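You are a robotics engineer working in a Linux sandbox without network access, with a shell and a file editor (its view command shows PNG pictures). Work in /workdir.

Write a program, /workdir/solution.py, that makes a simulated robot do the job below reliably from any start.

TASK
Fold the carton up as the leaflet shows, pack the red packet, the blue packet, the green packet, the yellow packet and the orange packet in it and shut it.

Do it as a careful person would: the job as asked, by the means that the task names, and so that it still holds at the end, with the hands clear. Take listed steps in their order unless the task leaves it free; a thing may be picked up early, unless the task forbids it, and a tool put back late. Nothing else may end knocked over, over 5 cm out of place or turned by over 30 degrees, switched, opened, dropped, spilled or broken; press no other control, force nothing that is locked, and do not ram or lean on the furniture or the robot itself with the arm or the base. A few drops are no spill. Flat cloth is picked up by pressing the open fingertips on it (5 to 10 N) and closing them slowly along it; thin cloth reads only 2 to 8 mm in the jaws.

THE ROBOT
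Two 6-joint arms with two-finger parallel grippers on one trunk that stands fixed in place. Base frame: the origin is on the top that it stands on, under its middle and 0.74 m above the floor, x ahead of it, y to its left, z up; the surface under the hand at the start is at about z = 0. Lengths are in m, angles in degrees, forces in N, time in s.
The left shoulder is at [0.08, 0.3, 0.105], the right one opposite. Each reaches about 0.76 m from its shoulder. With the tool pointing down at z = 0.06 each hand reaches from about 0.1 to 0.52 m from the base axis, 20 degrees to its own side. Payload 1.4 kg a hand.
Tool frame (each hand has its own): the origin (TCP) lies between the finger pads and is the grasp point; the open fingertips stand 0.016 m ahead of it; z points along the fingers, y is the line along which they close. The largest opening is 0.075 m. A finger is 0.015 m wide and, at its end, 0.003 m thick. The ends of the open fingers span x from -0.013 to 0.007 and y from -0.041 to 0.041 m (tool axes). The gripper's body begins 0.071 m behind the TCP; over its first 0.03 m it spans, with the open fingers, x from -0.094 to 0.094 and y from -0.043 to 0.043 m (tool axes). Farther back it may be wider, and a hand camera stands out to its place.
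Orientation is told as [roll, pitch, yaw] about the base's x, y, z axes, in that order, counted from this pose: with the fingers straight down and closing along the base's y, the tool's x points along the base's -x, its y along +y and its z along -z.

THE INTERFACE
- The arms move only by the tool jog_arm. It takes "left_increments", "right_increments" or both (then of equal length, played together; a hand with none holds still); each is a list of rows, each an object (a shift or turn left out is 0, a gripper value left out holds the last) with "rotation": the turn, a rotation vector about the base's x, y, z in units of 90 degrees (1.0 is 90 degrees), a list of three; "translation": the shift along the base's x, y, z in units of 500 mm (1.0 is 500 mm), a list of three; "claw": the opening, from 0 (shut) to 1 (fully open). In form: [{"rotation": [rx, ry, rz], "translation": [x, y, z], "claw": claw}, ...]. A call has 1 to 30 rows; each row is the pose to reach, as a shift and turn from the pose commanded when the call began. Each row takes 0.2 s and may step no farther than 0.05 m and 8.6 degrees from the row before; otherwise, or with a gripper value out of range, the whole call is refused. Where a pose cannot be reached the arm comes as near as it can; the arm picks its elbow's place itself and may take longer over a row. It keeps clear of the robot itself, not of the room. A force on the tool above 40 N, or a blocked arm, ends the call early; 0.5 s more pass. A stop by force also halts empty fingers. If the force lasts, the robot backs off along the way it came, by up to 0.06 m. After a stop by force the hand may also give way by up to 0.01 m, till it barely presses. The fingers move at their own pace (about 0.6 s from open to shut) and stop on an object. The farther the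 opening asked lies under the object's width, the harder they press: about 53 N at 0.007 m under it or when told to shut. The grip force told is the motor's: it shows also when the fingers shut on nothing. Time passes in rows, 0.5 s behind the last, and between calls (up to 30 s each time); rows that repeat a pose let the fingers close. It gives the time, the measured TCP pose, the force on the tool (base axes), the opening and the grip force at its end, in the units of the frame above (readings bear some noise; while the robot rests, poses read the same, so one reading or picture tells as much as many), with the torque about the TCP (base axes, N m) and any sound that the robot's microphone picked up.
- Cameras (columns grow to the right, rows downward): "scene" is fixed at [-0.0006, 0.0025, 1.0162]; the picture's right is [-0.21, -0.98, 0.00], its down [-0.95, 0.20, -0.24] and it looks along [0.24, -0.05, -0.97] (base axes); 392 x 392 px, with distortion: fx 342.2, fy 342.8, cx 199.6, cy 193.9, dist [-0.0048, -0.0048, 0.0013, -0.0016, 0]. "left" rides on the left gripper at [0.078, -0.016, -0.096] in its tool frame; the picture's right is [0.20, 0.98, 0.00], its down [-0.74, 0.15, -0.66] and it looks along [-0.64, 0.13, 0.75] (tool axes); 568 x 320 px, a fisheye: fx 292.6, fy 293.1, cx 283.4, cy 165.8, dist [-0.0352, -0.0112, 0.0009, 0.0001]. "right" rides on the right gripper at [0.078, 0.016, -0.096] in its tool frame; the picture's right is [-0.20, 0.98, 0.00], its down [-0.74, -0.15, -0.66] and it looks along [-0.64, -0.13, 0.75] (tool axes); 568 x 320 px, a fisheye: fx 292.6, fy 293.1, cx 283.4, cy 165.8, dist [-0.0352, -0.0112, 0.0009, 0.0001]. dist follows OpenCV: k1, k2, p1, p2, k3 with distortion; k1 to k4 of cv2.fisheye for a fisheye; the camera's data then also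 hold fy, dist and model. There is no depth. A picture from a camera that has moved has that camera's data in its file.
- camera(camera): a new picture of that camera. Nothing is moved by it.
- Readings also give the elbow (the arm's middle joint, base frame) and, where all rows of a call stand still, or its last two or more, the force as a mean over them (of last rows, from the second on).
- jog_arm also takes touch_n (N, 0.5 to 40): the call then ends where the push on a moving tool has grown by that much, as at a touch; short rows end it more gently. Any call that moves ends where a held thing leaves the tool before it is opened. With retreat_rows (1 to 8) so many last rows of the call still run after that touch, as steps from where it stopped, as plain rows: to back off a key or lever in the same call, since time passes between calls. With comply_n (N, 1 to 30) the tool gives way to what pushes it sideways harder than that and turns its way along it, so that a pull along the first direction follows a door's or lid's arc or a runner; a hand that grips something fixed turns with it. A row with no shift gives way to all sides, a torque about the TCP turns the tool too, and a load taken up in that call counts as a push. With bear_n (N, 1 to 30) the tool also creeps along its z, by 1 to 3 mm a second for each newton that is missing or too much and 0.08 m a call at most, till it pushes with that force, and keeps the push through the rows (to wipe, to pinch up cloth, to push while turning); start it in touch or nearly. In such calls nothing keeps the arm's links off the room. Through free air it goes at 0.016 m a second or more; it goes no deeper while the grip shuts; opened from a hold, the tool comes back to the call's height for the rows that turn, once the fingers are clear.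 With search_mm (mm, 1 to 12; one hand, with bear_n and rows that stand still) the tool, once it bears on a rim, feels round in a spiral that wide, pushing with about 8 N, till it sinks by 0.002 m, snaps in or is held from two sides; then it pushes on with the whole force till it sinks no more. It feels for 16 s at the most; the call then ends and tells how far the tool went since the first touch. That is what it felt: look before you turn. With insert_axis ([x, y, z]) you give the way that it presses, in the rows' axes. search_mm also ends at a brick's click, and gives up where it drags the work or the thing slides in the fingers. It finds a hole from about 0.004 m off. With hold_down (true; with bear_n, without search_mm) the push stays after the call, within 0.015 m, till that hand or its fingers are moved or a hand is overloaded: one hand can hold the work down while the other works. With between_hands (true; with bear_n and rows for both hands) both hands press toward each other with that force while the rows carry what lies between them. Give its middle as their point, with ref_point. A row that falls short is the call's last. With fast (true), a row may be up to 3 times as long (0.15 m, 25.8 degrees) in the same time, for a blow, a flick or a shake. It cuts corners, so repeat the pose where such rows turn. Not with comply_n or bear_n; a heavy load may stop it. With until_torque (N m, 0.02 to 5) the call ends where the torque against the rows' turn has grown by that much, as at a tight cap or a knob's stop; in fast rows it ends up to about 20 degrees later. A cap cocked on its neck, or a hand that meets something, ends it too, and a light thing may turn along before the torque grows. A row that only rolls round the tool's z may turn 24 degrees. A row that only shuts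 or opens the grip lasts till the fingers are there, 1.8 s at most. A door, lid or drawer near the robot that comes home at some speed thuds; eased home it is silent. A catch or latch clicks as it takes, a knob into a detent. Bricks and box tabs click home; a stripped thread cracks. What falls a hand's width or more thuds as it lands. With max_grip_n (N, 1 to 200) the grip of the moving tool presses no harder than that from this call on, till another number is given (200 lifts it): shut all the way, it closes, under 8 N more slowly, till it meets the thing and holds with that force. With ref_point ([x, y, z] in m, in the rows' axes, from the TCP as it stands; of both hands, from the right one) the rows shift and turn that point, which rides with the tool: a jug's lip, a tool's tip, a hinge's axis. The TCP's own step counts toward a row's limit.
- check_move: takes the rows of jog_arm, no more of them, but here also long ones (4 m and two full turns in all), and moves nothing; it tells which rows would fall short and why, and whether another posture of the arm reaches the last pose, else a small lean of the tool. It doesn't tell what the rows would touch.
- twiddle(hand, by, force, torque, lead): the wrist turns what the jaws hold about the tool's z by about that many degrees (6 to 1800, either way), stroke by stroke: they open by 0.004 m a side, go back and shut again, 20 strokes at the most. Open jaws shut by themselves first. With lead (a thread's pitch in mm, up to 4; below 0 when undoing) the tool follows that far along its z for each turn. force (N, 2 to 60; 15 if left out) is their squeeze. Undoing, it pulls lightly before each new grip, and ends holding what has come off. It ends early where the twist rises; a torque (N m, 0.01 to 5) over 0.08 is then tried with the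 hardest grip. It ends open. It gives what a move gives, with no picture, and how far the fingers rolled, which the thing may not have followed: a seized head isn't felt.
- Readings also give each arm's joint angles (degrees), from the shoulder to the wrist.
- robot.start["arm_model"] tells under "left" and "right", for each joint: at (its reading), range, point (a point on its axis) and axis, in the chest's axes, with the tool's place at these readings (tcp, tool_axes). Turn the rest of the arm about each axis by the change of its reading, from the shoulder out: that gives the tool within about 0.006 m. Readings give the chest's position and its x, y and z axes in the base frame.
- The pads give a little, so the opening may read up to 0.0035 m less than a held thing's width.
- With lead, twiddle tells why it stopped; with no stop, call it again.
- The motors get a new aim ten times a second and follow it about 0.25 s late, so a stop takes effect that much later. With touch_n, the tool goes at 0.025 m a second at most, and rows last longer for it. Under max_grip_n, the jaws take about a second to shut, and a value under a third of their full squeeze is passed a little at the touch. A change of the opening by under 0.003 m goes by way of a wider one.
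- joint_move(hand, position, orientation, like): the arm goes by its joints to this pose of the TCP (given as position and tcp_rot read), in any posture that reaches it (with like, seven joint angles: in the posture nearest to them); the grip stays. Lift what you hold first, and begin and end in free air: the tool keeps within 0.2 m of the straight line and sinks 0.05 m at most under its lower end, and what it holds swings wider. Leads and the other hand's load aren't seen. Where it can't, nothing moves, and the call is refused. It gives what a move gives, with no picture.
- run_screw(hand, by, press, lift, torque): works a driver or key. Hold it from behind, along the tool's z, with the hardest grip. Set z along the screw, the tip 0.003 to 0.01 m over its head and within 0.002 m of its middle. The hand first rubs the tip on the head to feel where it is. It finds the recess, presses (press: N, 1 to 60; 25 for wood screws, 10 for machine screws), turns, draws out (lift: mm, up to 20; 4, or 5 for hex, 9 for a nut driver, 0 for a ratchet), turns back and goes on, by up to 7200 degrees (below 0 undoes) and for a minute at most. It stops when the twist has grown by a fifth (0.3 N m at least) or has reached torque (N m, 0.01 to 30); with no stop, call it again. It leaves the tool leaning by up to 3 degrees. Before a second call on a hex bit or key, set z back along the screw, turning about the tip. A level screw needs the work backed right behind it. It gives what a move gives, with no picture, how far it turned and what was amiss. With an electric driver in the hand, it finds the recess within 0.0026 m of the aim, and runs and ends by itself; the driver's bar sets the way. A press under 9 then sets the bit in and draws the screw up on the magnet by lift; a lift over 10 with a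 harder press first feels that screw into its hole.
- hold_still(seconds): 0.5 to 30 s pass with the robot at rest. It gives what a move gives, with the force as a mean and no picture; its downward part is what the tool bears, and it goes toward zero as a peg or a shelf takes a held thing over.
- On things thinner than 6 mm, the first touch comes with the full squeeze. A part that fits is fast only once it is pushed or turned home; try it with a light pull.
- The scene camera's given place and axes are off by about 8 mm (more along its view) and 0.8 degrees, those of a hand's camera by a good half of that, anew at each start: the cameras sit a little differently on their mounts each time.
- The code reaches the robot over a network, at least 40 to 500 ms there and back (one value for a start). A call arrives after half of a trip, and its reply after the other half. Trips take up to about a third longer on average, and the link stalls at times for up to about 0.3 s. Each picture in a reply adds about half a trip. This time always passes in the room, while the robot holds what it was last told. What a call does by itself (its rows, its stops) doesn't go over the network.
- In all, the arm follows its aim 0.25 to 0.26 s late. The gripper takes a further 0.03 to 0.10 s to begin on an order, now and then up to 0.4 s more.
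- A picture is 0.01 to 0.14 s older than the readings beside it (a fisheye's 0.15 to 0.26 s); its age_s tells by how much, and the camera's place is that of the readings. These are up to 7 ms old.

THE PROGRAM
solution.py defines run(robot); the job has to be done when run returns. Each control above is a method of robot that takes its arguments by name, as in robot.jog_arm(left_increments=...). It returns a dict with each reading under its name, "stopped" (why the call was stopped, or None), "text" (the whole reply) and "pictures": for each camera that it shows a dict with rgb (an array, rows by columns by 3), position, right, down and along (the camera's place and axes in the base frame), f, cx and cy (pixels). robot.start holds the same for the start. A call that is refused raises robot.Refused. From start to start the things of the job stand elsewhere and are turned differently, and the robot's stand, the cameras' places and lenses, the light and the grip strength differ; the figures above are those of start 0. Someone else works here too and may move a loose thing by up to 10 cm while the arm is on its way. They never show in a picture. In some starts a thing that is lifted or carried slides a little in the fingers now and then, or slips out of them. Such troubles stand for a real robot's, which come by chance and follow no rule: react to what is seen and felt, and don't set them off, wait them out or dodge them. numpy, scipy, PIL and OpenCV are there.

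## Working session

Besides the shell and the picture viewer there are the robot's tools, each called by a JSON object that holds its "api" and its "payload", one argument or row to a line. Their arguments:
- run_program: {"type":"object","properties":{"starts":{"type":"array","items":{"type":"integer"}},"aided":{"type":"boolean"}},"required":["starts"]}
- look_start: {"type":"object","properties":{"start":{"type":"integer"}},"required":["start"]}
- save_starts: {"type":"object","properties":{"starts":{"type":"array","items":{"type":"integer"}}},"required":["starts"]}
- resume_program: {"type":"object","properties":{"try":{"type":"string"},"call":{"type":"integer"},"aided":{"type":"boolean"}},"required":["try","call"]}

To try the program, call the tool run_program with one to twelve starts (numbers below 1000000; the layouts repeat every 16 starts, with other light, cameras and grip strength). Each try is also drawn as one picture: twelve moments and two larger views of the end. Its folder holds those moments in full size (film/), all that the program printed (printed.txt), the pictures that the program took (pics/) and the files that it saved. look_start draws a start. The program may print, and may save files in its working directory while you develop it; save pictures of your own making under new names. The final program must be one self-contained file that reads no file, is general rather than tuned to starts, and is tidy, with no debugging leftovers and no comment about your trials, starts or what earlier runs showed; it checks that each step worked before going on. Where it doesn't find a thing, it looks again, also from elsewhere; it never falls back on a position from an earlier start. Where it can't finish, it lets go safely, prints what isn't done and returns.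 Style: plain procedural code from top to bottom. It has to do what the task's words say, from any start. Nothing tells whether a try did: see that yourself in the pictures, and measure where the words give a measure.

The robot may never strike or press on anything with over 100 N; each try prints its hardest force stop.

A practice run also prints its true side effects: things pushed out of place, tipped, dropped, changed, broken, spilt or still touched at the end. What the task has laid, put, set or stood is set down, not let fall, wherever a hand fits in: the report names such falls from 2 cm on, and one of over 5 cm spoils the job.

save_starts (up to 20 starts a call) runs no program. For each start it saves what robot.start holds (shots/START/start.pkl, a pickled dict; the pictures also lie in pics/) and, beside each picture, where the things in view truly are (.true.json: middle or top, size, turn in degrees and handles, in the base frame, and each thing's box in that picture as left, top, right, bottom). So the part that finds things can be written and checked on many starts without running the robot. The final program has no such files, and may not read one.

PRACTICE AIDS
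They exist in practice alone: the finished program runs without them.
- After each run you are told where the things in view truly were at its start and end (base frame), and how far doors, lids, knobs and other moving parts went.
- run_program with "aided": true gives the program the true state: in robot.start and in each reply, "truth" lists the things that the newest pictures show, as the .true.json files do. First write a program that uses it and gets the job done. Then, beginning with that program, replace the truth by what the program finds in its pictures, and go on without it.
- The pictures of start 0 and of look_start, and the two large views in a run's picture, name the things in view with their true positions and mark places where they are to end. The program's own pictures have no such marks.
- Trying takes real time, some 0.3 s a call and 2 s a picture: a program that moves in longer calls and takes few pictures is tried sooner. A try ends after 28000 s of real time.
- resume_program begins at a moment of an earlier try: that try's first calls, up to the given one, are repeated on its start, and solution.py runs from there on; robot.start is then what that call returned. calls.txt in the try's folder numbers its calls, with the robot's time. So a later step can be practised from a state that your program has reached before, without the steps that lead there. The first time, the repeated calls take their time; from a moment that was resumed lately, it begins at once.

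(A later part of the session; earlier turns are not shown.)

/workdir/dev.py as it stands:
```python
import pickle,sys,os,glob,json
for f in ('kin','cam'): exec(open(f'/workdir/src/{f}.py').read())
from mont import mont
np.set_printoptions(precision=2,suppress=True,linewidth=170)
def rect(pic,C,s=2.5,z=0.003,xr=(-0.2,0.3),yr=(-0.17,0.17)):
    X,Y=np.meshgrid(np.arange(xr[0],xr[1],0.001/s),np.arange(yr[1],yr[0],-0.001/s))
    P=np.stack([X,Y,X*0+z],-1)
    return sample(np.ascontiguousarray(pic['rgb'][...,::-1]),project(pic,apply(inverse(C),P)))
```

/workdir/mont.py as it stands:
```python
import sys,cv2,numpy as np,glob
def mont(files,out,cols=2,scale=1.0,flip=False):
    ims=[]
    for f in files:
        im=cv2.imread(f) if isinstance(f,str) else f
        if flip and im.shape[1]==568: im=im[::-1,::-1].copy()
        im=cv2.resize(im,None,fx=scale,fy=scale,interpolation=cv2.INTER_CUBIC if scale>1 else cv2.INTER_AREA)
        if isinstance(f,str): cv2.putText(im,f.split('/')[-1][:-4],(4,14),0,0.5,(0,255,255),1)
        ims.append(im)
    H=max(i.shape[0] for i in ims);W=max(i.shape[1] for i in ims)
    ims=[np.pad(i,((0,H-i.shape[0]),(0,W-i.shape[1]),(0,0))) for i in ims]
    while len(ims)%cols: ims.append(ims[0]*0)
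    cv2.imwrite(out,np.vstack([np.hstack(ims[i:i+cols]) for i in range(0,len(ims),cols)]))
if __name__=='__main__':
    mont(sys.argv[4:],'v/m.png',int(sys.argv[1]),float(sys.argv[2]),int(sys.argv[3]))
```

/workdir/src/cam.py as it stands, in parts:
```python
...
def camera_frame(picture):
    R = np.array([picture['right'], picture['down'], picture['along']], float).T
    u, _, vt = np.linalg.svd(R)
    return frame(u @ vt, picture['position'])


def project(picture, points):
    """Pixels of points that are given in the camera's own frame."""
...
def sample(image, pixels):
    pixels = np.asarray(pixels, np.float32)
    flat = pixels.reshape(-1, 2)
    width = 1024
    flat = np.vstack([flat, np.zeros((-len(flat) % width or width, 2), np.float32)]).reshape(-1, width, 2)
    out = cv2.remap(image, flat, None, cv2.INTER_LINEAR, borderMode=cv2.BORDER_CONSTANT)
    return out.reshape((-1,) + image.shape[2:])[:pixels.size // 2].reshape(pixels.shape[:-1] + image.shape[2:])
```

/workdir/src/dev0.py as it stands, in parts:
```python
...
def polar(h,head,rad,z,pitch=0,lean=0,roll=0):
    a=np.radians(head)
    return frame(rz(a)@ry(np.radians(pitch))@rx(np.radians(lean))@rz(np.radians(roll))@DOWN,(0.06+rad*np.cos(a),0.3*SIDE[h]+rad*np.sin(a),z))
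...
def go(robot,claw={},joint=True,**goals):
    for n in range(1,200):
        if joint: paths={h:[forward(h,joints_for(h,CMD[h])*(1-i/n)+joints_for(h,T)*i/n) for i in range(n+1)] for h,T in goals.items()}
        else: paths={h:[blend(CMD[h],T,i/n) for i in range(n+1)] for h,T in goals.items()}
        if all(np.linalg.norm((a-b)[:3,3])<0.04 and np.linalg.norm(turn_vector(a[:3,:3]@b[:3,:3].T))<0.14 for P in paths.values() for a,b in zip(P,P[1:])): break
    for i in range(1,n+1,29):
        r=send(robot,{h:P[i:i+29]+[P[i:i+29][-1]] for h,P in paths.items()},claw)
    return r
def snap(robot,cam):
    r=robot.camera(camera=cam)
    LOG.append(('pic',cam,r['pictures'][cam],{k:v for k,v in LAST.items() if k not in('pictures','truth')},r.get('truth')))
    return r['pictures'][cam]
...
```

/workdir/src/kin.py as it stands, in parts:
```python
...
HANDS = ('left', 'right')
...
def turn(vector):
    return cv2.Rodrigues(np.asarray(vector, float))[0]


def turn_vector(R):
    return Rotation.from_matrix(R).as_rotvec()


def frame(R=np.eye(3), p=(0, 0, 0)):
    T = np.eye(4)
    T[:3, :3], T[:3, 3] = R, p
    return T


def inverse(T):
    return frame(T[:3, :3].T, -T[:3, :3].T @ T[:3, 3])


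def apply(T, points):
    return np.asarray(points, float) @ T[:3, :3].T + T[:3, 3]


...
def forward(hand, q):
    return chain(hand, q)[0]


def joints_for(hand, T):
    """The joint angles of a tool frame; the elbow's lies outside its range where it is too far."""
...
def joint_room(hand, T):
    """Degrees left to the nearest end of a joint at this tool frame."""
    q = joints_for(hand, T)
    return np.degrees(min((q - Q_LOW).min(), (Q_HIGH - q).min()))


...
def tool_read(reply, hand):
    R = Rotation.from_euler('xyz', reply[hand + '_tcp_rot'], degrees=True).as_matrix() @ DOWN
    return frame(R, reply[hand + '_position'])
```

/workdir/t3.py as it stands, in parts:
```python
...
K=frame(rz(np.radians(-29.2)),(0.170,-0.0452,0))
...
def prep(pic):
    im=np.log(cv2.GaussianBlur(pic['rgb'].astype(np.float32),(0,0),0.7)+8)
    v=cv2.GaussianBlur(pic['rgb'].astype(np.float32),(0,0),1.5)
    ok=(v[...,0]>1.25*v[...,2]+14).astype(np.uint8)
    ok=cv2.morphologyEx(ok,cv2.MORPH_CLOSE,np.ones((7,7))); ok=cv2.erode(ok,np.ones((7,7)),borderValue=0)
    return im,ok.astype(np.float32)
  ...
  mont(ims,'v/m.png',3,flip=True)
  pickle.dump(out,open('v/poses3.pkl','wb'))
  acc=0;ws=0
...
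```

View /workdir/v/mos.png

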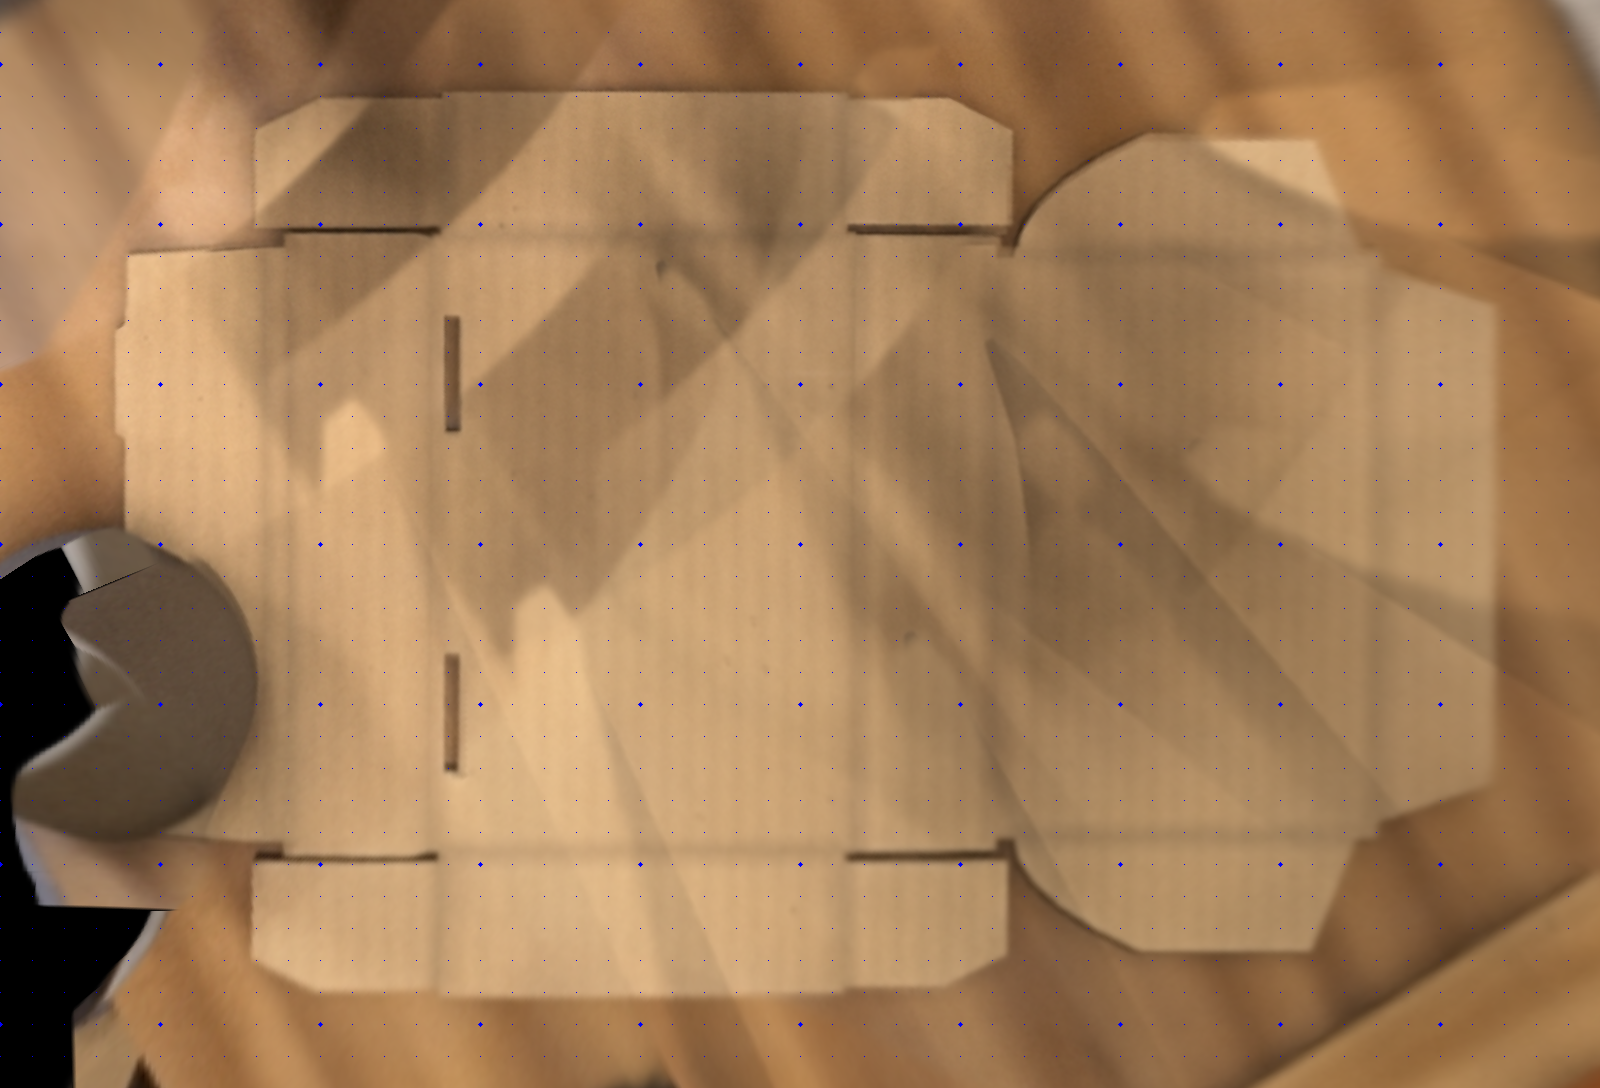

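```bash
cd /workdir; cat > t4.py <<'E'
from dev import *
from t3 import L,prep,gaussian_filter1d
from scipy.optimize import least_squares
poses=pickle.load(open('v/poses3.pkl','rb'))
names=dict(xi=-160.3,xt=-163.8,yi0=90.5,yi1=93,xfe=-120.3,ye0=129.3,xfc=-100,ye=139.5,ys=141.5,xbc=96,xbe=115.5,w0=117,w1=120,w2=130,w3=145,w4=157,yw=127.3,w5=211,w6=224,f0=87,f1=75.5,xf=267,sl=97.8,sx=-58.6,c0=-66.5,c1=66.5,c2=111.6,c3=231,cs=96.5,cw=91.8,ce=63.2,s0=35.3,s1=71.2,cr0=-111.5,cr1=-119)
keys=list(names)
def model(v):
    g=type('g',(),dict(zip(keys,v)))
    half=[[(g.xi,0),(g.xi,32)],[(g.xt,38),(g.xt,66)],[(g.xi,72),(g.xi,g.yi0),(-122,g.yi1)],[(g.xfe,100),(g.xfe,g.ye0),(g.xfc,g.ye),(-65,g.ye)],[(-61,g.ys),(61,g.ys)],[(65,g.ye),(g.xbc,g.ye),(g.xbe,g.ye0),(g.xbe,103)],[(g.w1,101),(g.w2,113),(g.w3,123),(g.w4,g.yw),(g.w5,g.yw),(g.w6,93)],[(235,g.f0),(g.xf,g.f1),(g.xf,0)]]
    segs=[]
    for s in (1,-1):
        for pl in half:
            for a,b in zip(pl,pl[1:]):
                a,b=np.array(a)*(1,s),np.array(b)*(1,s)
                segs.append((a,b,0) if s>0 else (b,a,0))
        for a,b in [((-108,g.sl),(-70,g.sl)),((70,g.sl),(108,g.sl)),((-60,g.cs),(60,g.cs)),((g.sx,38),(g.sx,68)),((120,g.cw),(220,g.cw)),((g.ce,102),(g.ce,137)),((-g.ce,102),(-g.ce,137))]+[((x,0),(x,85)) for x in (g.c1,g.c2,g.c3)]+[((g.c0,0),(g.c0,30))]:
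            segs.append((np.array(a)*(1,s),np.array(b)*(1,s),1))
    return np.array([s[0] for s in segs],float),np.array([s[1] for s in segs],float),np.array([s[2] for s in segs])
v=np.array(list(names.values()),float);v0=v.copy()
A,B,Ty0=model(v)
idx=np.concatenate([[i]*max(1,int(np.linalg.norm(b-a)/2)) for i,(a,b) in enumerate(zip(A,B))]);fr=np.concatenate([(np.arange((idx==i).sum())+.5)/(idx==i).sum() for i in range(len(A))])
Ty=Ty0[idx]
def pts(v):
    A,B,_=model(v);d=(B-A)[idx]
    return np.c_[A[idx]+d*fr[:,None],np.full(len(idx),3)]/1000,np.c_[d/np.linalg.norm(d,axis=1)[:,None],0*idx]
intr=np.zeros((2,4))
def pc(l,intr):
    k=intr[HANDS.index(l[1])];p=dict(l[2]);p['f']=p['f']+k[0];p['fy']=p['fy']+k[0];p['cx']=p['cx']+k[1];p['cy']=p['cy']+k[2];p['dist']=p['dist']+[k[3]/100,0,0,0];return p
pre=[prep(l[2]) for l in L]
for rnd,s in enumerate((4,3,2,2,1.5)):
    P,D=pts(v);obs=[]
    for l,C,(im,ok) in zip(L,poses,pre):
        pic=pc(l,intr);Ci=inverse(C);u=project(pic,apply(Ci,P));t=project(pic,apply(Ci,P+D*1e-4))-u
        n=np.c_[-t[:,1],t[:,0]];n/=np.linalg.norm(n,axis=1)[:,None];o=np.arange(-12,12.1,0.25)
        S=u[:,None]+n[:,None]*o[None,:,None];I=sample(np.exp(im),S);V=(sample(ok,S)>0.99)[:,24:-24].all(1)
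        I=I/(I.mean(1,keepdims=True)+1e-6)
        st=gaussian_filter1d(I@[-0.3,0.6,0.7],2,axis=1,order=1)*4;ln=gaussian_filter1d(I.mean(2),8,axis=1,order=2)*100
        r=np.where(Ty[:,None]==0,st,ln)*(abs(o)<=s);k=r.argmax(1);good=V&(r.max(1)>np.where(Ty==0,0.03,0.012))&(abs(o[k])<s)
        obs.append((good,(u+n*o[k][:,None])[good],n[good]))
    def res(x):
        vv=x[:len(v)];P,_=pts(vv);it=x[len(v):len(v)+8].reshape(2,4);out=[]
        for j,(l,C,(g,u,n)) in enumerate(zip(L,poses,obs)):
            d=x[len(v)+8+6*j:][:6];out.append(((project(pc(l,it),apply(frame(turn(d[:3]/100),d[3:]/1000)@inverse(C),P[g]))-u)*n).sum(1))
        return np.concatenate(out+[(vv-v0)*0.02,[(vv[keys.index('ys')]-141.55)*100],it.ravel()*(0.05 if len(sys.argv)>1 else 100)])
    x0=np.r_[v,intr.ravel(),np.zeros(6*len(L))]
    r0=res(x0);J=np.stack([(res(x0+e*1e-3)-r0)/1e-3 for e in np.eye(len(x0))],1);dx=0*x0
    for _ in range(10):
        e=r0+J@dx;w=1/(1+(e/0.7)**2);w[-len(v)-9:]=1;dx=-np.linalg.solve(J.T@(J*w[:,None]),J.T@(w*r0))
    x=x0+dx;v=x[:len(v)];intr=x[len(v):len(v)+8].reshape(2,4)
    poses=[C@inverse(frame(turn(d[:3]/100),d[3:]/1000)) for C,d in zip(poses,x[len(v)+8:].reshape(-1,6))]
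    print(np.median(abs(e)),len(e),intr.ravel())
print({k:round(float(a),1) for k,a in zip(keys,v)})
pickle.dump(poses,open('v/poses4.pkl','wb'))
E
time python3 t4.py; python3 t4.py 1
```

```text
0.18712814850749185 14164 [-0.  0.  0. -0.  0.  0.  0.  0.]
0.2354546787457002 14153 [-0.  0.  0. -0.  0.  0.  0.  0.]
0.2449263904935153 13999 [-0.  0.  0. -0.  0.  0.  0.  0.]
0.24656411045995485 14002 [-0.  0.  0. -0.  0.  0.  0.  0.]
0.244679204162461 13813 [-0.  0.  0. -0.  0.  0.  0.  0.]
{'xi': -161.4, 'xt': -164.3, 'yi0': 90.5, 'yi1': 93.1, 'xfe': -121.7, 'ye0': 129.6, 'xfc': -101.3, 'ye': 139.7, 'ys': 141.6, 'xbc': 96.7, 'xbe': 116.3, 'w0': 117.0, 'w1': 120.4, 'w2': 131.1, 'w3': 146.9, 'w4': 159.6, 'yw': 129.1, 'w5': 214.7, 'w6': 228.9, 'f0': 87.8, 'f1': 75.4, 'xf': 272.6, 'sl': 98.3, 'sx': -59.8, 'c0': -66.5, 'c1': 66.8, 'c2': 111.3, 'c3': 234.8, 'cs': 96.3, 'cw': 91.9, 'ce': 63.2, 's0': 35.3, 's1': 71.2, 'cr0': -111.5, 'cr1': -119.0}
0.18623814812082404 14164 [-0.53  0.44  1.96  0.09  0.27  0.74  1.62  0.09]
0.22666493789220615 14149 [-0.44  0.5   1.81  0.12  0.33  0.58  1.49  0.11]
0.24478615633342754 14003 [-0.5   0.3   1.74  0.12  0.29  0.68  1.44  0.1 ]
0.24628361730842008 14001 [-0.49  0.29  1.74  0.12  0.4   0.65  1.48  0.1 ]
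0.2451649413546205 13821 [-0.47  0.4   1.76  0.12  0.3   0.62  1.51  0.11]
{'xi': -161.3, 'xt': -164.2, 'yi0': 90.4, 'yi1': 93.2, 'xfe': -121.6, 'ye0': 129.6, 'xfc': -101.0, 'ye': 139.7, 'ys': 141.6, 'xbc': 96.8, 'xbe': 116.4, 'w0': 117.0, 'w1': 120.5, 'w2': 131.1, 'w3': 146.8, 'w4': 159.6, 'yw': 129.1, 'w5': 214.6, 'w6': 228.8, 'f0': 87.8, 'f1': 75.5, 'xf': 272.4, 'sl': 98.3, 'sx': -59.7, 'c0': -66.4, 'c1': 66.8, 'c2': 111.3, 'c3': 234.7, 'cs': 96.3, 'cw': 92.0, 'ce': 63.2, 's0': 35.3, 's1': 71.2, 'cr0': -111.5, 'cr1': -119.0}
real	0m7.056s
user	0m7.513s
sys	0m0.288s
```

```bash
cd /workdir; cat > t5.py <<'E'
from dev import *
from t3 import L,K
from scipy.optimize import least_squares
poses=pickle.load(open('v/poses4.pkl','rb'))
Ms={h:[] for h in HANDS}
for i in range(16):
    d=pickle.load(open(f'shots/{i}/start.pkl','rb'))
    for h in HANDS:
        M=inverse(tool_read(d,h))@camera_frame(d['pictures'][h]); Ms[h].append(np.r_[M[:3,3]*1000,np.degrees(turn_vector(M[:3,:3]))])
    print(i,Ms['left'][-1],Ms['right'][-1],d['pictures']['left']['cx'],d['pictures']['left']['cy'],d['pictures']['left']['dist']*100)
for h in HANDS: print(np.mean(Ms[h],0),np.std(Ms[h],0))
def vec(T): return np.r_[np.degrees(turn_vector(T[:3,:3])),T[:3,3]*1000]
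def fr(x): return frame(turn(np.radians(x[:3])),np.array(x[3:])/1000)
for h in HANDS:
    M=fr(np.roll(Ms[h][0],3))
    D=[(joints_for(h,camera_frame(l[2])@inverse(M)),K@C) for l,C in zip(L,poses) if l[1]==h]
    def res(x): return np.concatenate([vec(inverse(forward(h,q+np.radians(x[:6])))@C@inverse(fr(x[6:12])@M))*[3,3,3,1,1,1] for q,C in D]+[x[6:12]*[3,3,3,.3,.3,.3],x[:6]*.3])
    x=least_squares(res,np.zeros(12)).x
    print(h,x)
    for q,C in D:
        T=C@inverse(fr(x[6:12])@M)
        print(np.degrees(q),np.degrees(joints_for(h,T)-q),vec(inverse(forward(h,q+np.radians(x[:6])))@T),(T-forward(h,q))[:3,3]*1000)
E
python3 t5.py
```

```text
0 [ 78.62 -15.97 -96.07 -34.35 -28.06  74.7 ] [ 77.47  15.45 -96.23 -29.51 -36.34  96.83] 283.4 165.8 [-3.52 -1.12  0.09  0.01]
1 [ 78.22 -15.7  -96.26 -34.37 -27.99  74.74] [ 80.21  15.83 -94.69 -29.55 -36.35  96.77] 283.4 165.8 [-3.52 -1.12  0.09  0.01]
2 [ 78.32 -16.53 -96.17 -34.21 -27.93  74.64] [ 77.97  16.57 -96.03 -29.4  -36.23  96.76] 283.4 165.8 [-3.52 -1.12  0.09  0.01]
3 [ 78.36 -16.77 -96.24 -34.37 -27.87  74.64] [ 77.44  16.21 -96.1  -29.44 -36.19  96.74] 283.4 165.8 [-3.52 -1.12  0.09  0.01]
4 [ 78.43 -16.5  -96.25 -34.23 -27.87  74.75] [ 77.54  16.52 -96.04 -29.41 -36.27  96.82] 283.4 165.8 [-3.52 -1.12  0.09  0.01]
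5 [ 78.09 -15.73 -96.24 -34.37 -27.97  74.66] [ 78.94  16.24 -96.08 -29.55 -36.23  96.74] 283.4 165.8 [-3.52 -1.12  0.09  0.01]
6 [ 78.25 -15.63 -96.23 -34.34 -28.02  74.71] [ 78.97  15.46 -96.02 -29.56 -36.27  96.77] 283.4 165.8 [-3.52 -1.12  0.09  0.01]
7 [ 77.9  -16.17 -96.16 -34.29 -27.93  74.69] [ 79.21  16.1  -96.23 -29.46 -36.32  96.8 ] 283.4 165.8 [-3.52 -1.12  0.09  0.01]
8 [ 78.21 -16.15 -96.16 -34.43 -28.01  74.75] [ 78.51  15.84 -96.14 -29.55 -36.26  96.9 ] 283.4 165.8 [-3.52 -1.12  0.09  0.01]
9 [ 78.16 -16.36 -95.94 -34.48 -27.97  74.6 ] [ 79.07  16.53 -96.08 -29.58 -36.25  96.68] 283.4 165.8 [-3.52 -1.12  0.09  0.01]
10 [ 78.14 -16.61 -96.15 -34.23 -28.03  74.62] [ 78.45  16.93 -95.83 -29.48 -36.29  96.8 ] 283.4 165.8 [-3.52 -1.12  0.09  0.01]
11 [ 77.56 -16.4  -96.1  -34.3  -27.92  74.67] [ 78.49  17.14 -96.18 -29.48 -36.23  96.86] 283.4 165.8 [-3.52 -1.12  0.09  0.01]
12 [ 78.8  -16.6  -96.21 -34.51 -27.9   74.66] [ 77.53  15.98 -96.11 -29.64 -36.17  96.88] 283.4 165.8 [-3.52 -1.12  0.09  0.01]
13 [ 77.74 -16.31 -96.35 -34.35 -27.93  74.68] [ 79.17  16.27 -95.89 -29.49 -36.24  96.82] 283.4 165.8 [-3.52 -1.12  0.09  0.01]
14 [ 77.91 -16.21 -96.2  -34.34 -27.89  74.65] [ 78.91  16.43 -96.12 -29.45 -36.12  96.88] 283.4 165.8 [-3.52 -1.12  0.09  0.01]
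15 [ 78.09 -16.6  -96.21 -34.43 -27.84  74.57] [ 77.54  16.52 -96.01 -29.54 -36.2   96.71] 283.4 165.8 [-3.52 -1.12  0.09  0.01]
[ 78.18 -16.27 -96.18 -34.35 -27.95  74.67] [0.3  0.34 0.09 0.08 0.06 0.05]
[ 78.46  16.25 -95.98 -29.5  -36.25  96.8 ] [0.79 0.46 0.35 0.06 0.06 0.06]
left [-0.33  0.17  0.42  0.32  2.52  0.23 -0.15  0.27  0.01 -3.22 -1.14  2.45]
[-30.18   1.44   9.07  75.69  -0.96  -0.95] [-0.35 -0.02  0.12  0.52  1.97 -0.07] [ 0.55 -0.29 -0.29 -0.33 -1.87 -2.04] [-0.23  4.93 -0.13]
[-56.27  -3.81  14.37  75.89  -0.74   7.82] [-0.34  0.04  0.5   0.17  2.56 -0.25] [-0.07 -0.2  -0.47 -0.27 -0.27 -0.06] [ 3.44  5.48 -1.67]
[-57.6  -11.96   5.14  76.03   0.14  16.56] [-0.61 -0.14  0.83  0.26  2.56 -0.17] [ 0.06  0.01 -0.14  1.1  -1.77  0.2 ] [ 2.03  5.58 -3.06]
[-36.42   1.67  -4.57  78.32 -14.83  38.12] [-0.59  0.19  0.03  0.66  2.55  0.04] [ 0.04  0.01  0.06 -1.04 -1.34 -1.26] [ 0.59  5.1  -1.93]
[-63.18   2.36  14.3   78.53  -3.54  -0.02] [-0.4  -0.04  0.59  0.05  2.38  0.65] [ 0.13 -0.32  0.49 -0.34 -0.36  0.1 ] [ 3.99  5.17 -1.98]
[-67.67 -18.86  38.28  48.43  19.08 -21.19] [-0.43 -0.13  0.99 -0.01  2.46  0.52] [ 0.12 -0.05  0.35  1.84 -0.09  0.81] [ 3.23  6.7  -2.9 ]
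[-74.14  10.17  19.73  60.37   0.63  11.82] [-0.02  0.29  0.48  0.45  3.03  0.24] [-0.43  0.42 -0.29  1.64  2.59  0.6 ] [ 7.27  6.93 -1.68]
[-73.87  26.73  -2.31  64.66   0.66  12.43] [-0.29  0.37  0.52 -0.01  3.    0.27] [-0.48  0.08 -0.   -0.33  1.67  1.65] [ 6.09  4.66 -3.15]
[-56.75  25.96   4.14  62.22   0.73  17.56] [-0.19  0.9  -0.54  0.96  2.59  0.4 ] [ 0.07  0.42  0.05 -1.18  1.54  0.09] [ 4.52  5.35 -1.26]
[-52.41  37.93 -18.37  64.26   0.86  17.63] [-0.44  0.34  0.03  0.39  2.39  0.38] [ 0.07 -0.2   0.24 -1.74 -0.51 -0.34] [ 2.    4.03 -1.51]
[-64.25  43.36 -30.63  71.07   0.69  17.59] [-0.38  0.48  0.03  0.7   2.84  0.15] [-0.22  0.37 -0.01  0.39  0.34  0.39] [ 3.43  5.42 -2.41]
right [ 0.47  0.36 -0.78  1.19 -1.31  0.18 -0.3  -0.09  0.01  4.01 -0.49 -7.27]
[19.22 -7.47 17.76 75.97  1.19  0.38] [ 0.46  0.29 -0.96  1.5  -0.98  0.52] [-0.32  0.06  0.35  0.59  1.16 -1.12] [-1.98 -1.54  3.52]
[ 46.16 -12.15  21.14  77.01   0.7   -7.24] [ 0.44  0.32 -0.8   1.04 -1.31  0.39] [ 0.03 -0.21  0.24 -0.66 -0.03 -0.09] [ 0.73 -2.23  2.84]
[ 48.74 -20.17  10.94  77.83  -0.56 -15.24] [ 0.57  0.57 -0.9   1.38 -1.42  0.29] [0.   0.29 0.   0.14 0.18 0.18] [-0.28 -3.11  1.73]
[ 26.35  -6.72   4.02  78.19  14.97 -38.28] [ 0.61  0.61 -1.28  1.56 -1.5   0.1 ] [ 0.03  0.22 -0.19 -0.63 -0.14 -0.91] [-1.02 -2.28  2.38]
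[50.   -6.22 21.03 78.46  4.38 -3.89] [ 0.37  0.42 -0.98  1.04 -1.4   0.24] [ 0.1  -0.28  0.15 -1.4  -0.61 -0.44] [ 1.98 -1.8   2.97]
[ 57.84 -29.41  43.55  51.79 -18.55  19.4 ] [ 0.28  0.1  -0.24  0.97 -1.22 -0.22] [ 0.03  0.11 -0.25  1.96 -0.97  1.29] [ 0.54 -4.11  0.86]
[46.11  1.24 28.63 61.38 -0.35 94.53] [ 0.71  0.37 -0.73  0.99 -1.58  0.12] [-0.18 -0.27 -0.29  0.35  0.34  0.43] [ 0.33 -1.6   0.42]
```

```bash
cd /workdir; cat > t6.py <<'E'
from dev import *
L=[l for l in pickle.load(open('runs/003_start0/log.pkl','rb')) if l[0]=='pic']
def fr(x): return frame(turn(np.radians(x[3:])),np.array(x[:3])/1000)
M={'left':fr([78.2,-16.27,-96.15,-34.35,-27.95,74.67]),'right':fr([78.2,16.27,-96.15,-29.5,-36.25,96.8])}
ims=[]
for l,w in ((L[16],37.5),(L[3],37.5),(L[-1],0),(L[20],37.5)):
    pic=l[2];s=2.2
    v=cv2.resize(((pic['rgb'][...,::-1]/255.)**0.5*255).astype(np.uint8),None,fx=s,fy=s,interpolation=cv2.INTER_CUBIC)
    for y in (-w,w):
        for x,z in [(0,0),(7,16),(-13,16),(0,16)]:
            u=project(pic,apply(inverse(M[l[1]]),np.array([x,y,z])/1000)); cv2.circle(v,tuple(((u+.5)*s-.5).round().astype(int)),2,(0,0,255) if z else (0,255,0),-1)
    ims.append(v[int(60*s):,int(70*s):int(490*s)][::-1,::-1].copy())
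mont(ims,'v/m.png',2)
E
python3 t6.py
```

```text
(no output)
```

View /workdir/v/m.png

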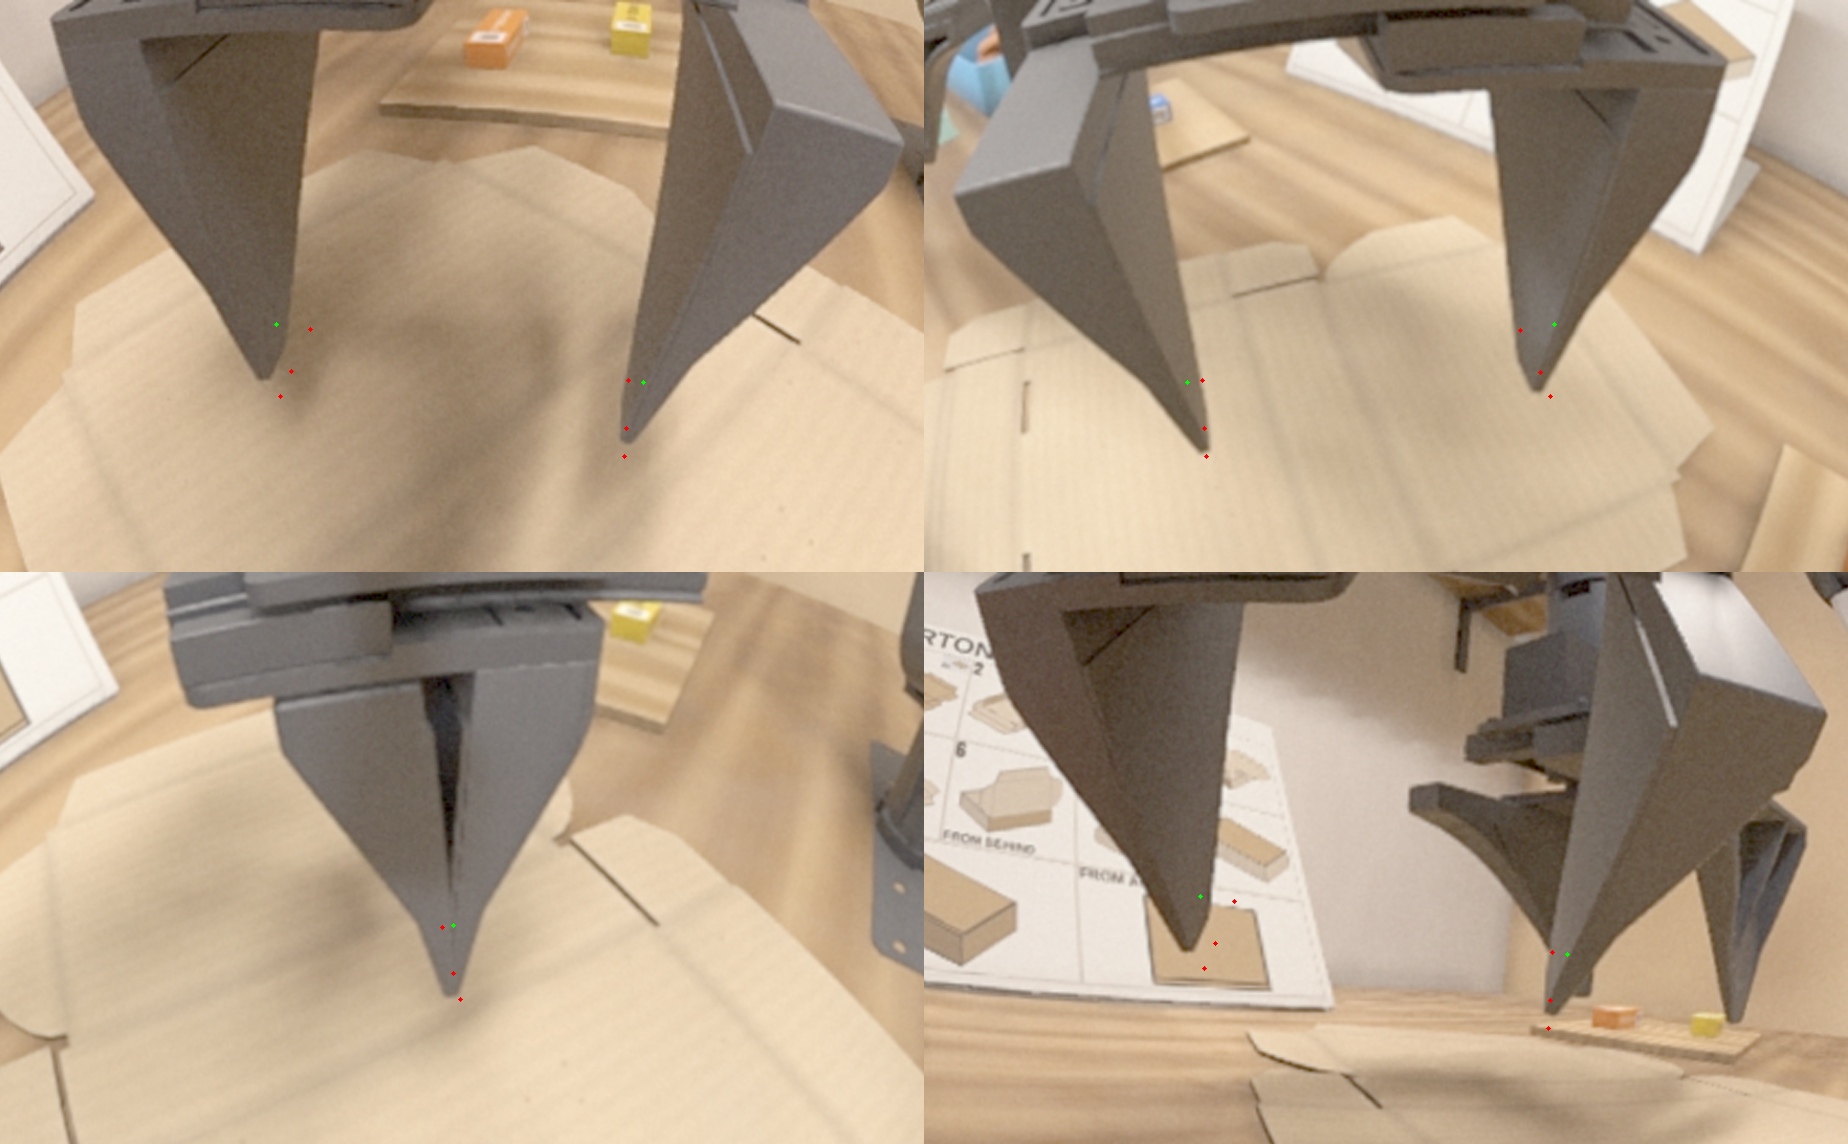

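```bash
cd /workdir; cat > src/e2.py <<'E'
def main(robot):
    for rad,z,head in ((.13,.13,70),):
      for roll,c in [(0,1),(20,1),(110,1),(110,0),(65,0),(20,0),(-25,0),(-70,0),(-70,1)]:
        go(robot,left=polar('left',68,.2,.15,0,0,roll),claw={'left':c}); snap(robot,'scene')
    for roll,c in [(0,1),(-90,1),(-90,0),(90,0),(0,0)]:
        go(robot,left=polar('left',35,.25,.15,0,0,roll-20 if roll>-80 else -105),claw={'left':c}); snap(robot,'scene')
    T=polar('left',-50,.2,.1,0)
    go(robot,left=T)
    T=polar('left',-60,.3,.1,0)
    go(robot,left=T)
    for z in (.04,.03,.02,.01,0,-.01,-.02):
        r=go(robot,left=polar('left',-60,.3,z,0));print(r['left_position'],r['left_torque'])
    for rad in (.31,.32,.33,.35,.37,.35,.33,.31,.29):
        r=go(robot,left=polar('left',-60,rad,0,0));print(r['left_position'],r['left_torque'])
    snap(robot,'left')
    for head in (-57,-54,-51,-45,-40,-35):
        r=go(robot,left=polar('left',head,.29,0,0));print(r['left_position'],r['left_torque'],[(t['centre'],t['yaw']) for t in r['truth'] if t['name']=='carton'])
    snap(robot,'left')
    go(robot,left=T)
E
cat src/kin.py src/dev0.py src/e2.py > solution.py; cat > t7.py <<'E'
from dev import *
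exec(open('src/dev0.py').read())
d=pickle.load(open(f'shots/7/start.pkl','rb'));p=d['pictures']['scene']
for T in (polar('left',68,.2,.15,0,0,0),polar('left',35,.25,.15)):
  print(project(p,apply(inverse(camera_frame(p))@T,[[0,0,0],[0,0,-.1],[0,0,-.24]])))
print([joint_room('left',polar('left',68,.2,.15,0,0,r)) for r in (0,20,110,65,-25,-70)])
print([joint_room('left',polar('left',35,.25,.15,0,0,r)) for r in (-20,-105,70)])
E
python3 t7.py
```

```text
[[253.8 300.5]
 [258.7 185.4]
 [266.8 -14.4]]
[[120.9 267.4]
 [114.9 167.2]
 [105.   -1. ]]
[np.float64(6.5960382375024675), np.float64(6.5428356918909465), np.float64(4.047679156025225), np.float64(5.88262249237222), np.float64(6.511407318410385), np.float64(5.742968043060085)]
[np.float64(6.735656947646368), np.float64(6.556668470207789), np.float64(6.9126621657981495)]
```

{"api": "run_program", "payload": {
  "starts": [7],
  "aided": true
}}

```text
start 7: the program ran to its end; ended at 65 s after 55 calls; force stops 0; side effects: none; picture: runs/004_start7/film.png
truly, at the start (base frame, m): carton middle [0.213, -0.088, 0.002], turned -56.0 degrees; red packet middle [0.311, 0.195, 0.019], turned -168.0 degrees; carton inside top [0.214, -0.087, 0.003], turned -56.0 degrees; blue packet middle [0.358, 0.261, 0.018], turned -168.0 degrees; green packet middle [0.288, 0.303, 0.019], turned -168.0 degrees; yellow packet middle [0.37, -0.449, 0.018], turned -115.0 degrees; orange packet middle [0.281, -0.452, 0.018], turned -115.0 degrees; left order board middle [0.329, 0.255, 0.005], turned 102.0 degrees; right order board middle [0.326, -0.451, 0.005], turned 155.0 degrees; carton left lid wing middle [0.299, 0.1, 0.002], turned to 0.0 degrees (shut 90.0, open 0.0); carton lid flap middle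 [0.423, 0.053, 0.002], turned to 0.0 degrees (shut 90.0, open 0.0); carton right front ear middle [0.203, -0.238, 0.002], turned to -0.0 degrees (shut 90.0, open 0.0); orange t-shirt middle [0.411, 0.579, 0.035], its own corners (two of the hem, then the upper outer ends) [[0.383, 0.545, 0.006], [0.394, 0.603, 0.005], [0.379, 0.665, 0.005], [0.448, 0.531, 0.005]], the middle of its top edge [0.427, 0.635, 0.026], 20% lying open; blue washing tub middle [0.4, 0.58, 0.035], turned -90.0 degrees; carton lid middle [0.357, 0.008, 0.002], turned to -0.0 degrees (shut 90.0, open 0.0); carton left back ear middle [0.22, 0.06, 0.002], turned to 0.0 degrees (shut 90.0, open 0.0)
truly, at the end (base frame, m): carton middle [0.263, -0.032, 0.002], turned -66.0 degrees; red packet middle [0.311, 0.195, 0.019], turned -168.0 degrees; carton inside top [0.265, -0.031, 0.003], turned -66.0 degrees; blue packet middle [0.358, 0.261, 0.018], turned -168.0 degrees; green packet middle [0.288, 0.303, 0.019], turned -168.0 degrees; yellow packet middle [0.37, -0.449, 0.018], turned -115.0 degrees; orange packet middle [0.281, -0.452, 0.018], turned -115.0 degrees; carton left side middle [0.216, 0.077, 0.002], turned to -0.0 degrees (shut 90.0, open 0.0); carton left front ear middle [0.132, 0.04, 0.002], turned to 0.0 degrees (shut 90.0, open 0.0); carton left back ear middle [0.297, 0.112, 0.002], turned to 0.0 degrees (shut 90.0, open 0.0); carton front wall middle [0.182, -0.068, 0.002], turned to -0.0 degrees (shut 90.0, open 0.0); right order board middle [0.326, -0.451, 0.005], turned 155.0 degrees; carton wall top middle [0.158, -0.078, 0.002], turned to 0.0 degrees (shut 90.0, open 0.0); carton back wall middle [0.345, 0.004, 0.002], turned to 0.0 degrees (shut 90.0, open 0.0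); carton inner wall middle [0.135, -0.088, 0.002], turned to 0.0 degrees (shut 90.0, open 0.0); carton left lid wing middle [0.381, 0.138, 0.002], turned to 0.0 degrees (shut 90.0, open 0.0)
truly, parts that move: carton left lid wing turns from 90 (shut) to 0 (open) degrees: 0 at the start, 0 to 0 on the way, 0 at the end; carton lid flap turns from 90 (shut) to 0 (open) degrees: 0 at the start, 0 to 0 on the way, -0 at the end; carton right front ear turns from 90 (shut) to 0 (open) degrees: -0 at the start, -0 to -0 on the way, -0 at the end; carton lid turns from 90 (shut) to 0 (open) degrees: -0 at the start, -0 to -0 on the way, -0 at the end; carton left back ear turns from 90 (shut) to 0 (open) degrees: 0 at the start, 0 to 0.1 on the way, 0 at the end; carton right side turns from 90 (shut) to 0 (open) degrees: 0 at the start, 0 to 0 on the way, 0 at the end; carton inner wall turns from 90 (shut) to 0 (open) degrees: 0 at the start, 0 to 0 on the way, 0 at the end; carton wall top turns from 90 (shut) to 0 (open) degrees: -0 at the start, -0 to -0 on the way, 0 at the end
0.6  6.8 -0.6  0. ] [-15.3  22.6  19.8] [-4.6, 5.6, 10.1] None
[0.2097, 0.0368, 0.0198] [-0.04, -0.03, 0.01]
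left 2 real 2.6 dq [ 0.   4.1 -6.3  2.3  0.   0. ] err [ 0.  -2.6  0.8  8.7 -0.6  0.1] [-19.7  30.9  20.3] [-5.4, 5.8, 8.7] None
[0.2153, 0.0278, 0.0203] [0.04, 0.0, -0.03]
left 2 real 4.0 dq [ 0.   4.2 -6.8  2.6  0.  -0. ] err [ 0.  -2.8  1.2  7.9 -0.6  0.1] [-18.6  29.2  20.2] [-4.9, 7.1, 8.3] None
[0.2264, 0.0088, 0.0202] [0.03, -0.06, 0.0]
left 2 real 2.8 dq [ 0.  -4.2  6.8 -2.6 -0.   0. ] err [-0.  -1.3 -2.   7.  -0.6  0.1] [-9.6 12.7 20.4] [1.3, -2.7, 12.4] None
[0.2254, 0.0096, 0.0204] [0.07, 0.01, 0.03]
left 2 real 2.9 dq [ 0.  -4.1  6.3 -2.3 -0.  -0. ] err [-0.1 -1.4 -2.9  3.9 -0.6  0.1] [-0.8 -3.5 20.3] [1.6, -3.7, 13.0] None
[0.2242, 0.0107, 0.0203] [0.03, 0.04, -0.01]
left 2 real 2.4 dq [ 0.  -4.   5.9 -2.  -0.   0. ] err [-0.2 -2.  -2.9 -0.1 -0.6  0. ] [  8.1 -19.3  20.7] [3.2, -4.5, 12.8] None
[0.2231, 0.0122, 0.0207] [0.1, 0.06, -0.01]
left 2 real 2.4 dq [ 0.  -3.9  5.6 -1.7  0.   0. ] err [-0.1 -1.9 -3.6 -3.1 -0.6  0. ] [ 17.1 -33.9  21. ] [2.8, -5.4, 11.7] None
[0.2221, 0.015, 0.021] [0.05, 0.04, 0.04]
left 2 real 2.7 dq [ 3. -0.  0.  0. -0. -0.] err [-1.3 -2.2 -3.1 -3.5 -3.2 -0.3] [  6.2 -40.1  20.9] [0.3, -7.4, 12.9] None
[0.2241, 0.0167, 0.0209] [0.04, 0.05, -0.08] [([0.227, -0.114, 0.002], -57.0)]
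left 2 real 2.6 dq [ 3. -0.  0.  0.  0.  0.] err [-1.6 -2.1 -2.9 -3.2 -5.3 -1.1] [ -0.3 -42.5  20.4] [-0.8, -7.4, 12.1] None
[0.2302, 0.0229, 0.0204] [-0.05, 0.06, -0.01] [([0.23, -0.108, 0.002], -58.0)]
left 2 real 2.8 dq [ 3.  0.  0.  0. -0.  0.] err [-1.7 -2.2 -2.8 -2.3 -6.  -1.3] [ -3.4 -40.4  20.3] [-2.5, -5.9, 10.8] None
[0.2391, 0.0342, 0.0203] [-0.11, 0.1, 0.02] [([0.235, -0.098, 0.002], -59.0)]
left 2 real 2.8 dq [ 6.  0.  0.  0. -0. -0.] err [-1.7 -2.1 -2.5 -1.3 -6.6 -1.7] [ -4.8 -37.5  19.6] [-1.0, -6.5, 11.5] None
[0.2603, 0.0574, 0.0196] [0.01, 0.18, 0.01] [([0.245, -0.074, 0.002], -62.0)]
left 2 real 2.9 dq [ 5.  0.  0.  0.  0. -0.] err [-1.4 -2.1 -2.3 -0.4 -6.5 -1.9] [ -3.8 -32.7  18.9] [-2.1, -4.2, 9.8] None
[0.2784, 0.0809, 0.0189] [-0.11, 0.08, 0.05] [([0.255, -0.052, 0.002], -65.0)]
left 2 real 3.8 dq [ 5.  0. -0.  0.  0.  0.] err [-1.6 -2.  -2.2  0.4 -6.5 -2. ] [ -4.9 -32.   18.9] [-0.5, -5.6, 11.5] None
[0.2927, 0.1017, 0.0189] [-0.04, 0.14, 0.02] [([0.264, -0.032, 0.002], -66.0)]
left 6 real 3.4 dq [-25.   -3.7 -18.8  22.5  -0.   -0. ] err [ 0.   1.1  1.9 -1.4 -0.6 -0.8] [ -3.4   1.6 -13.4] [-0.9, 1.0, -2.1] None
```

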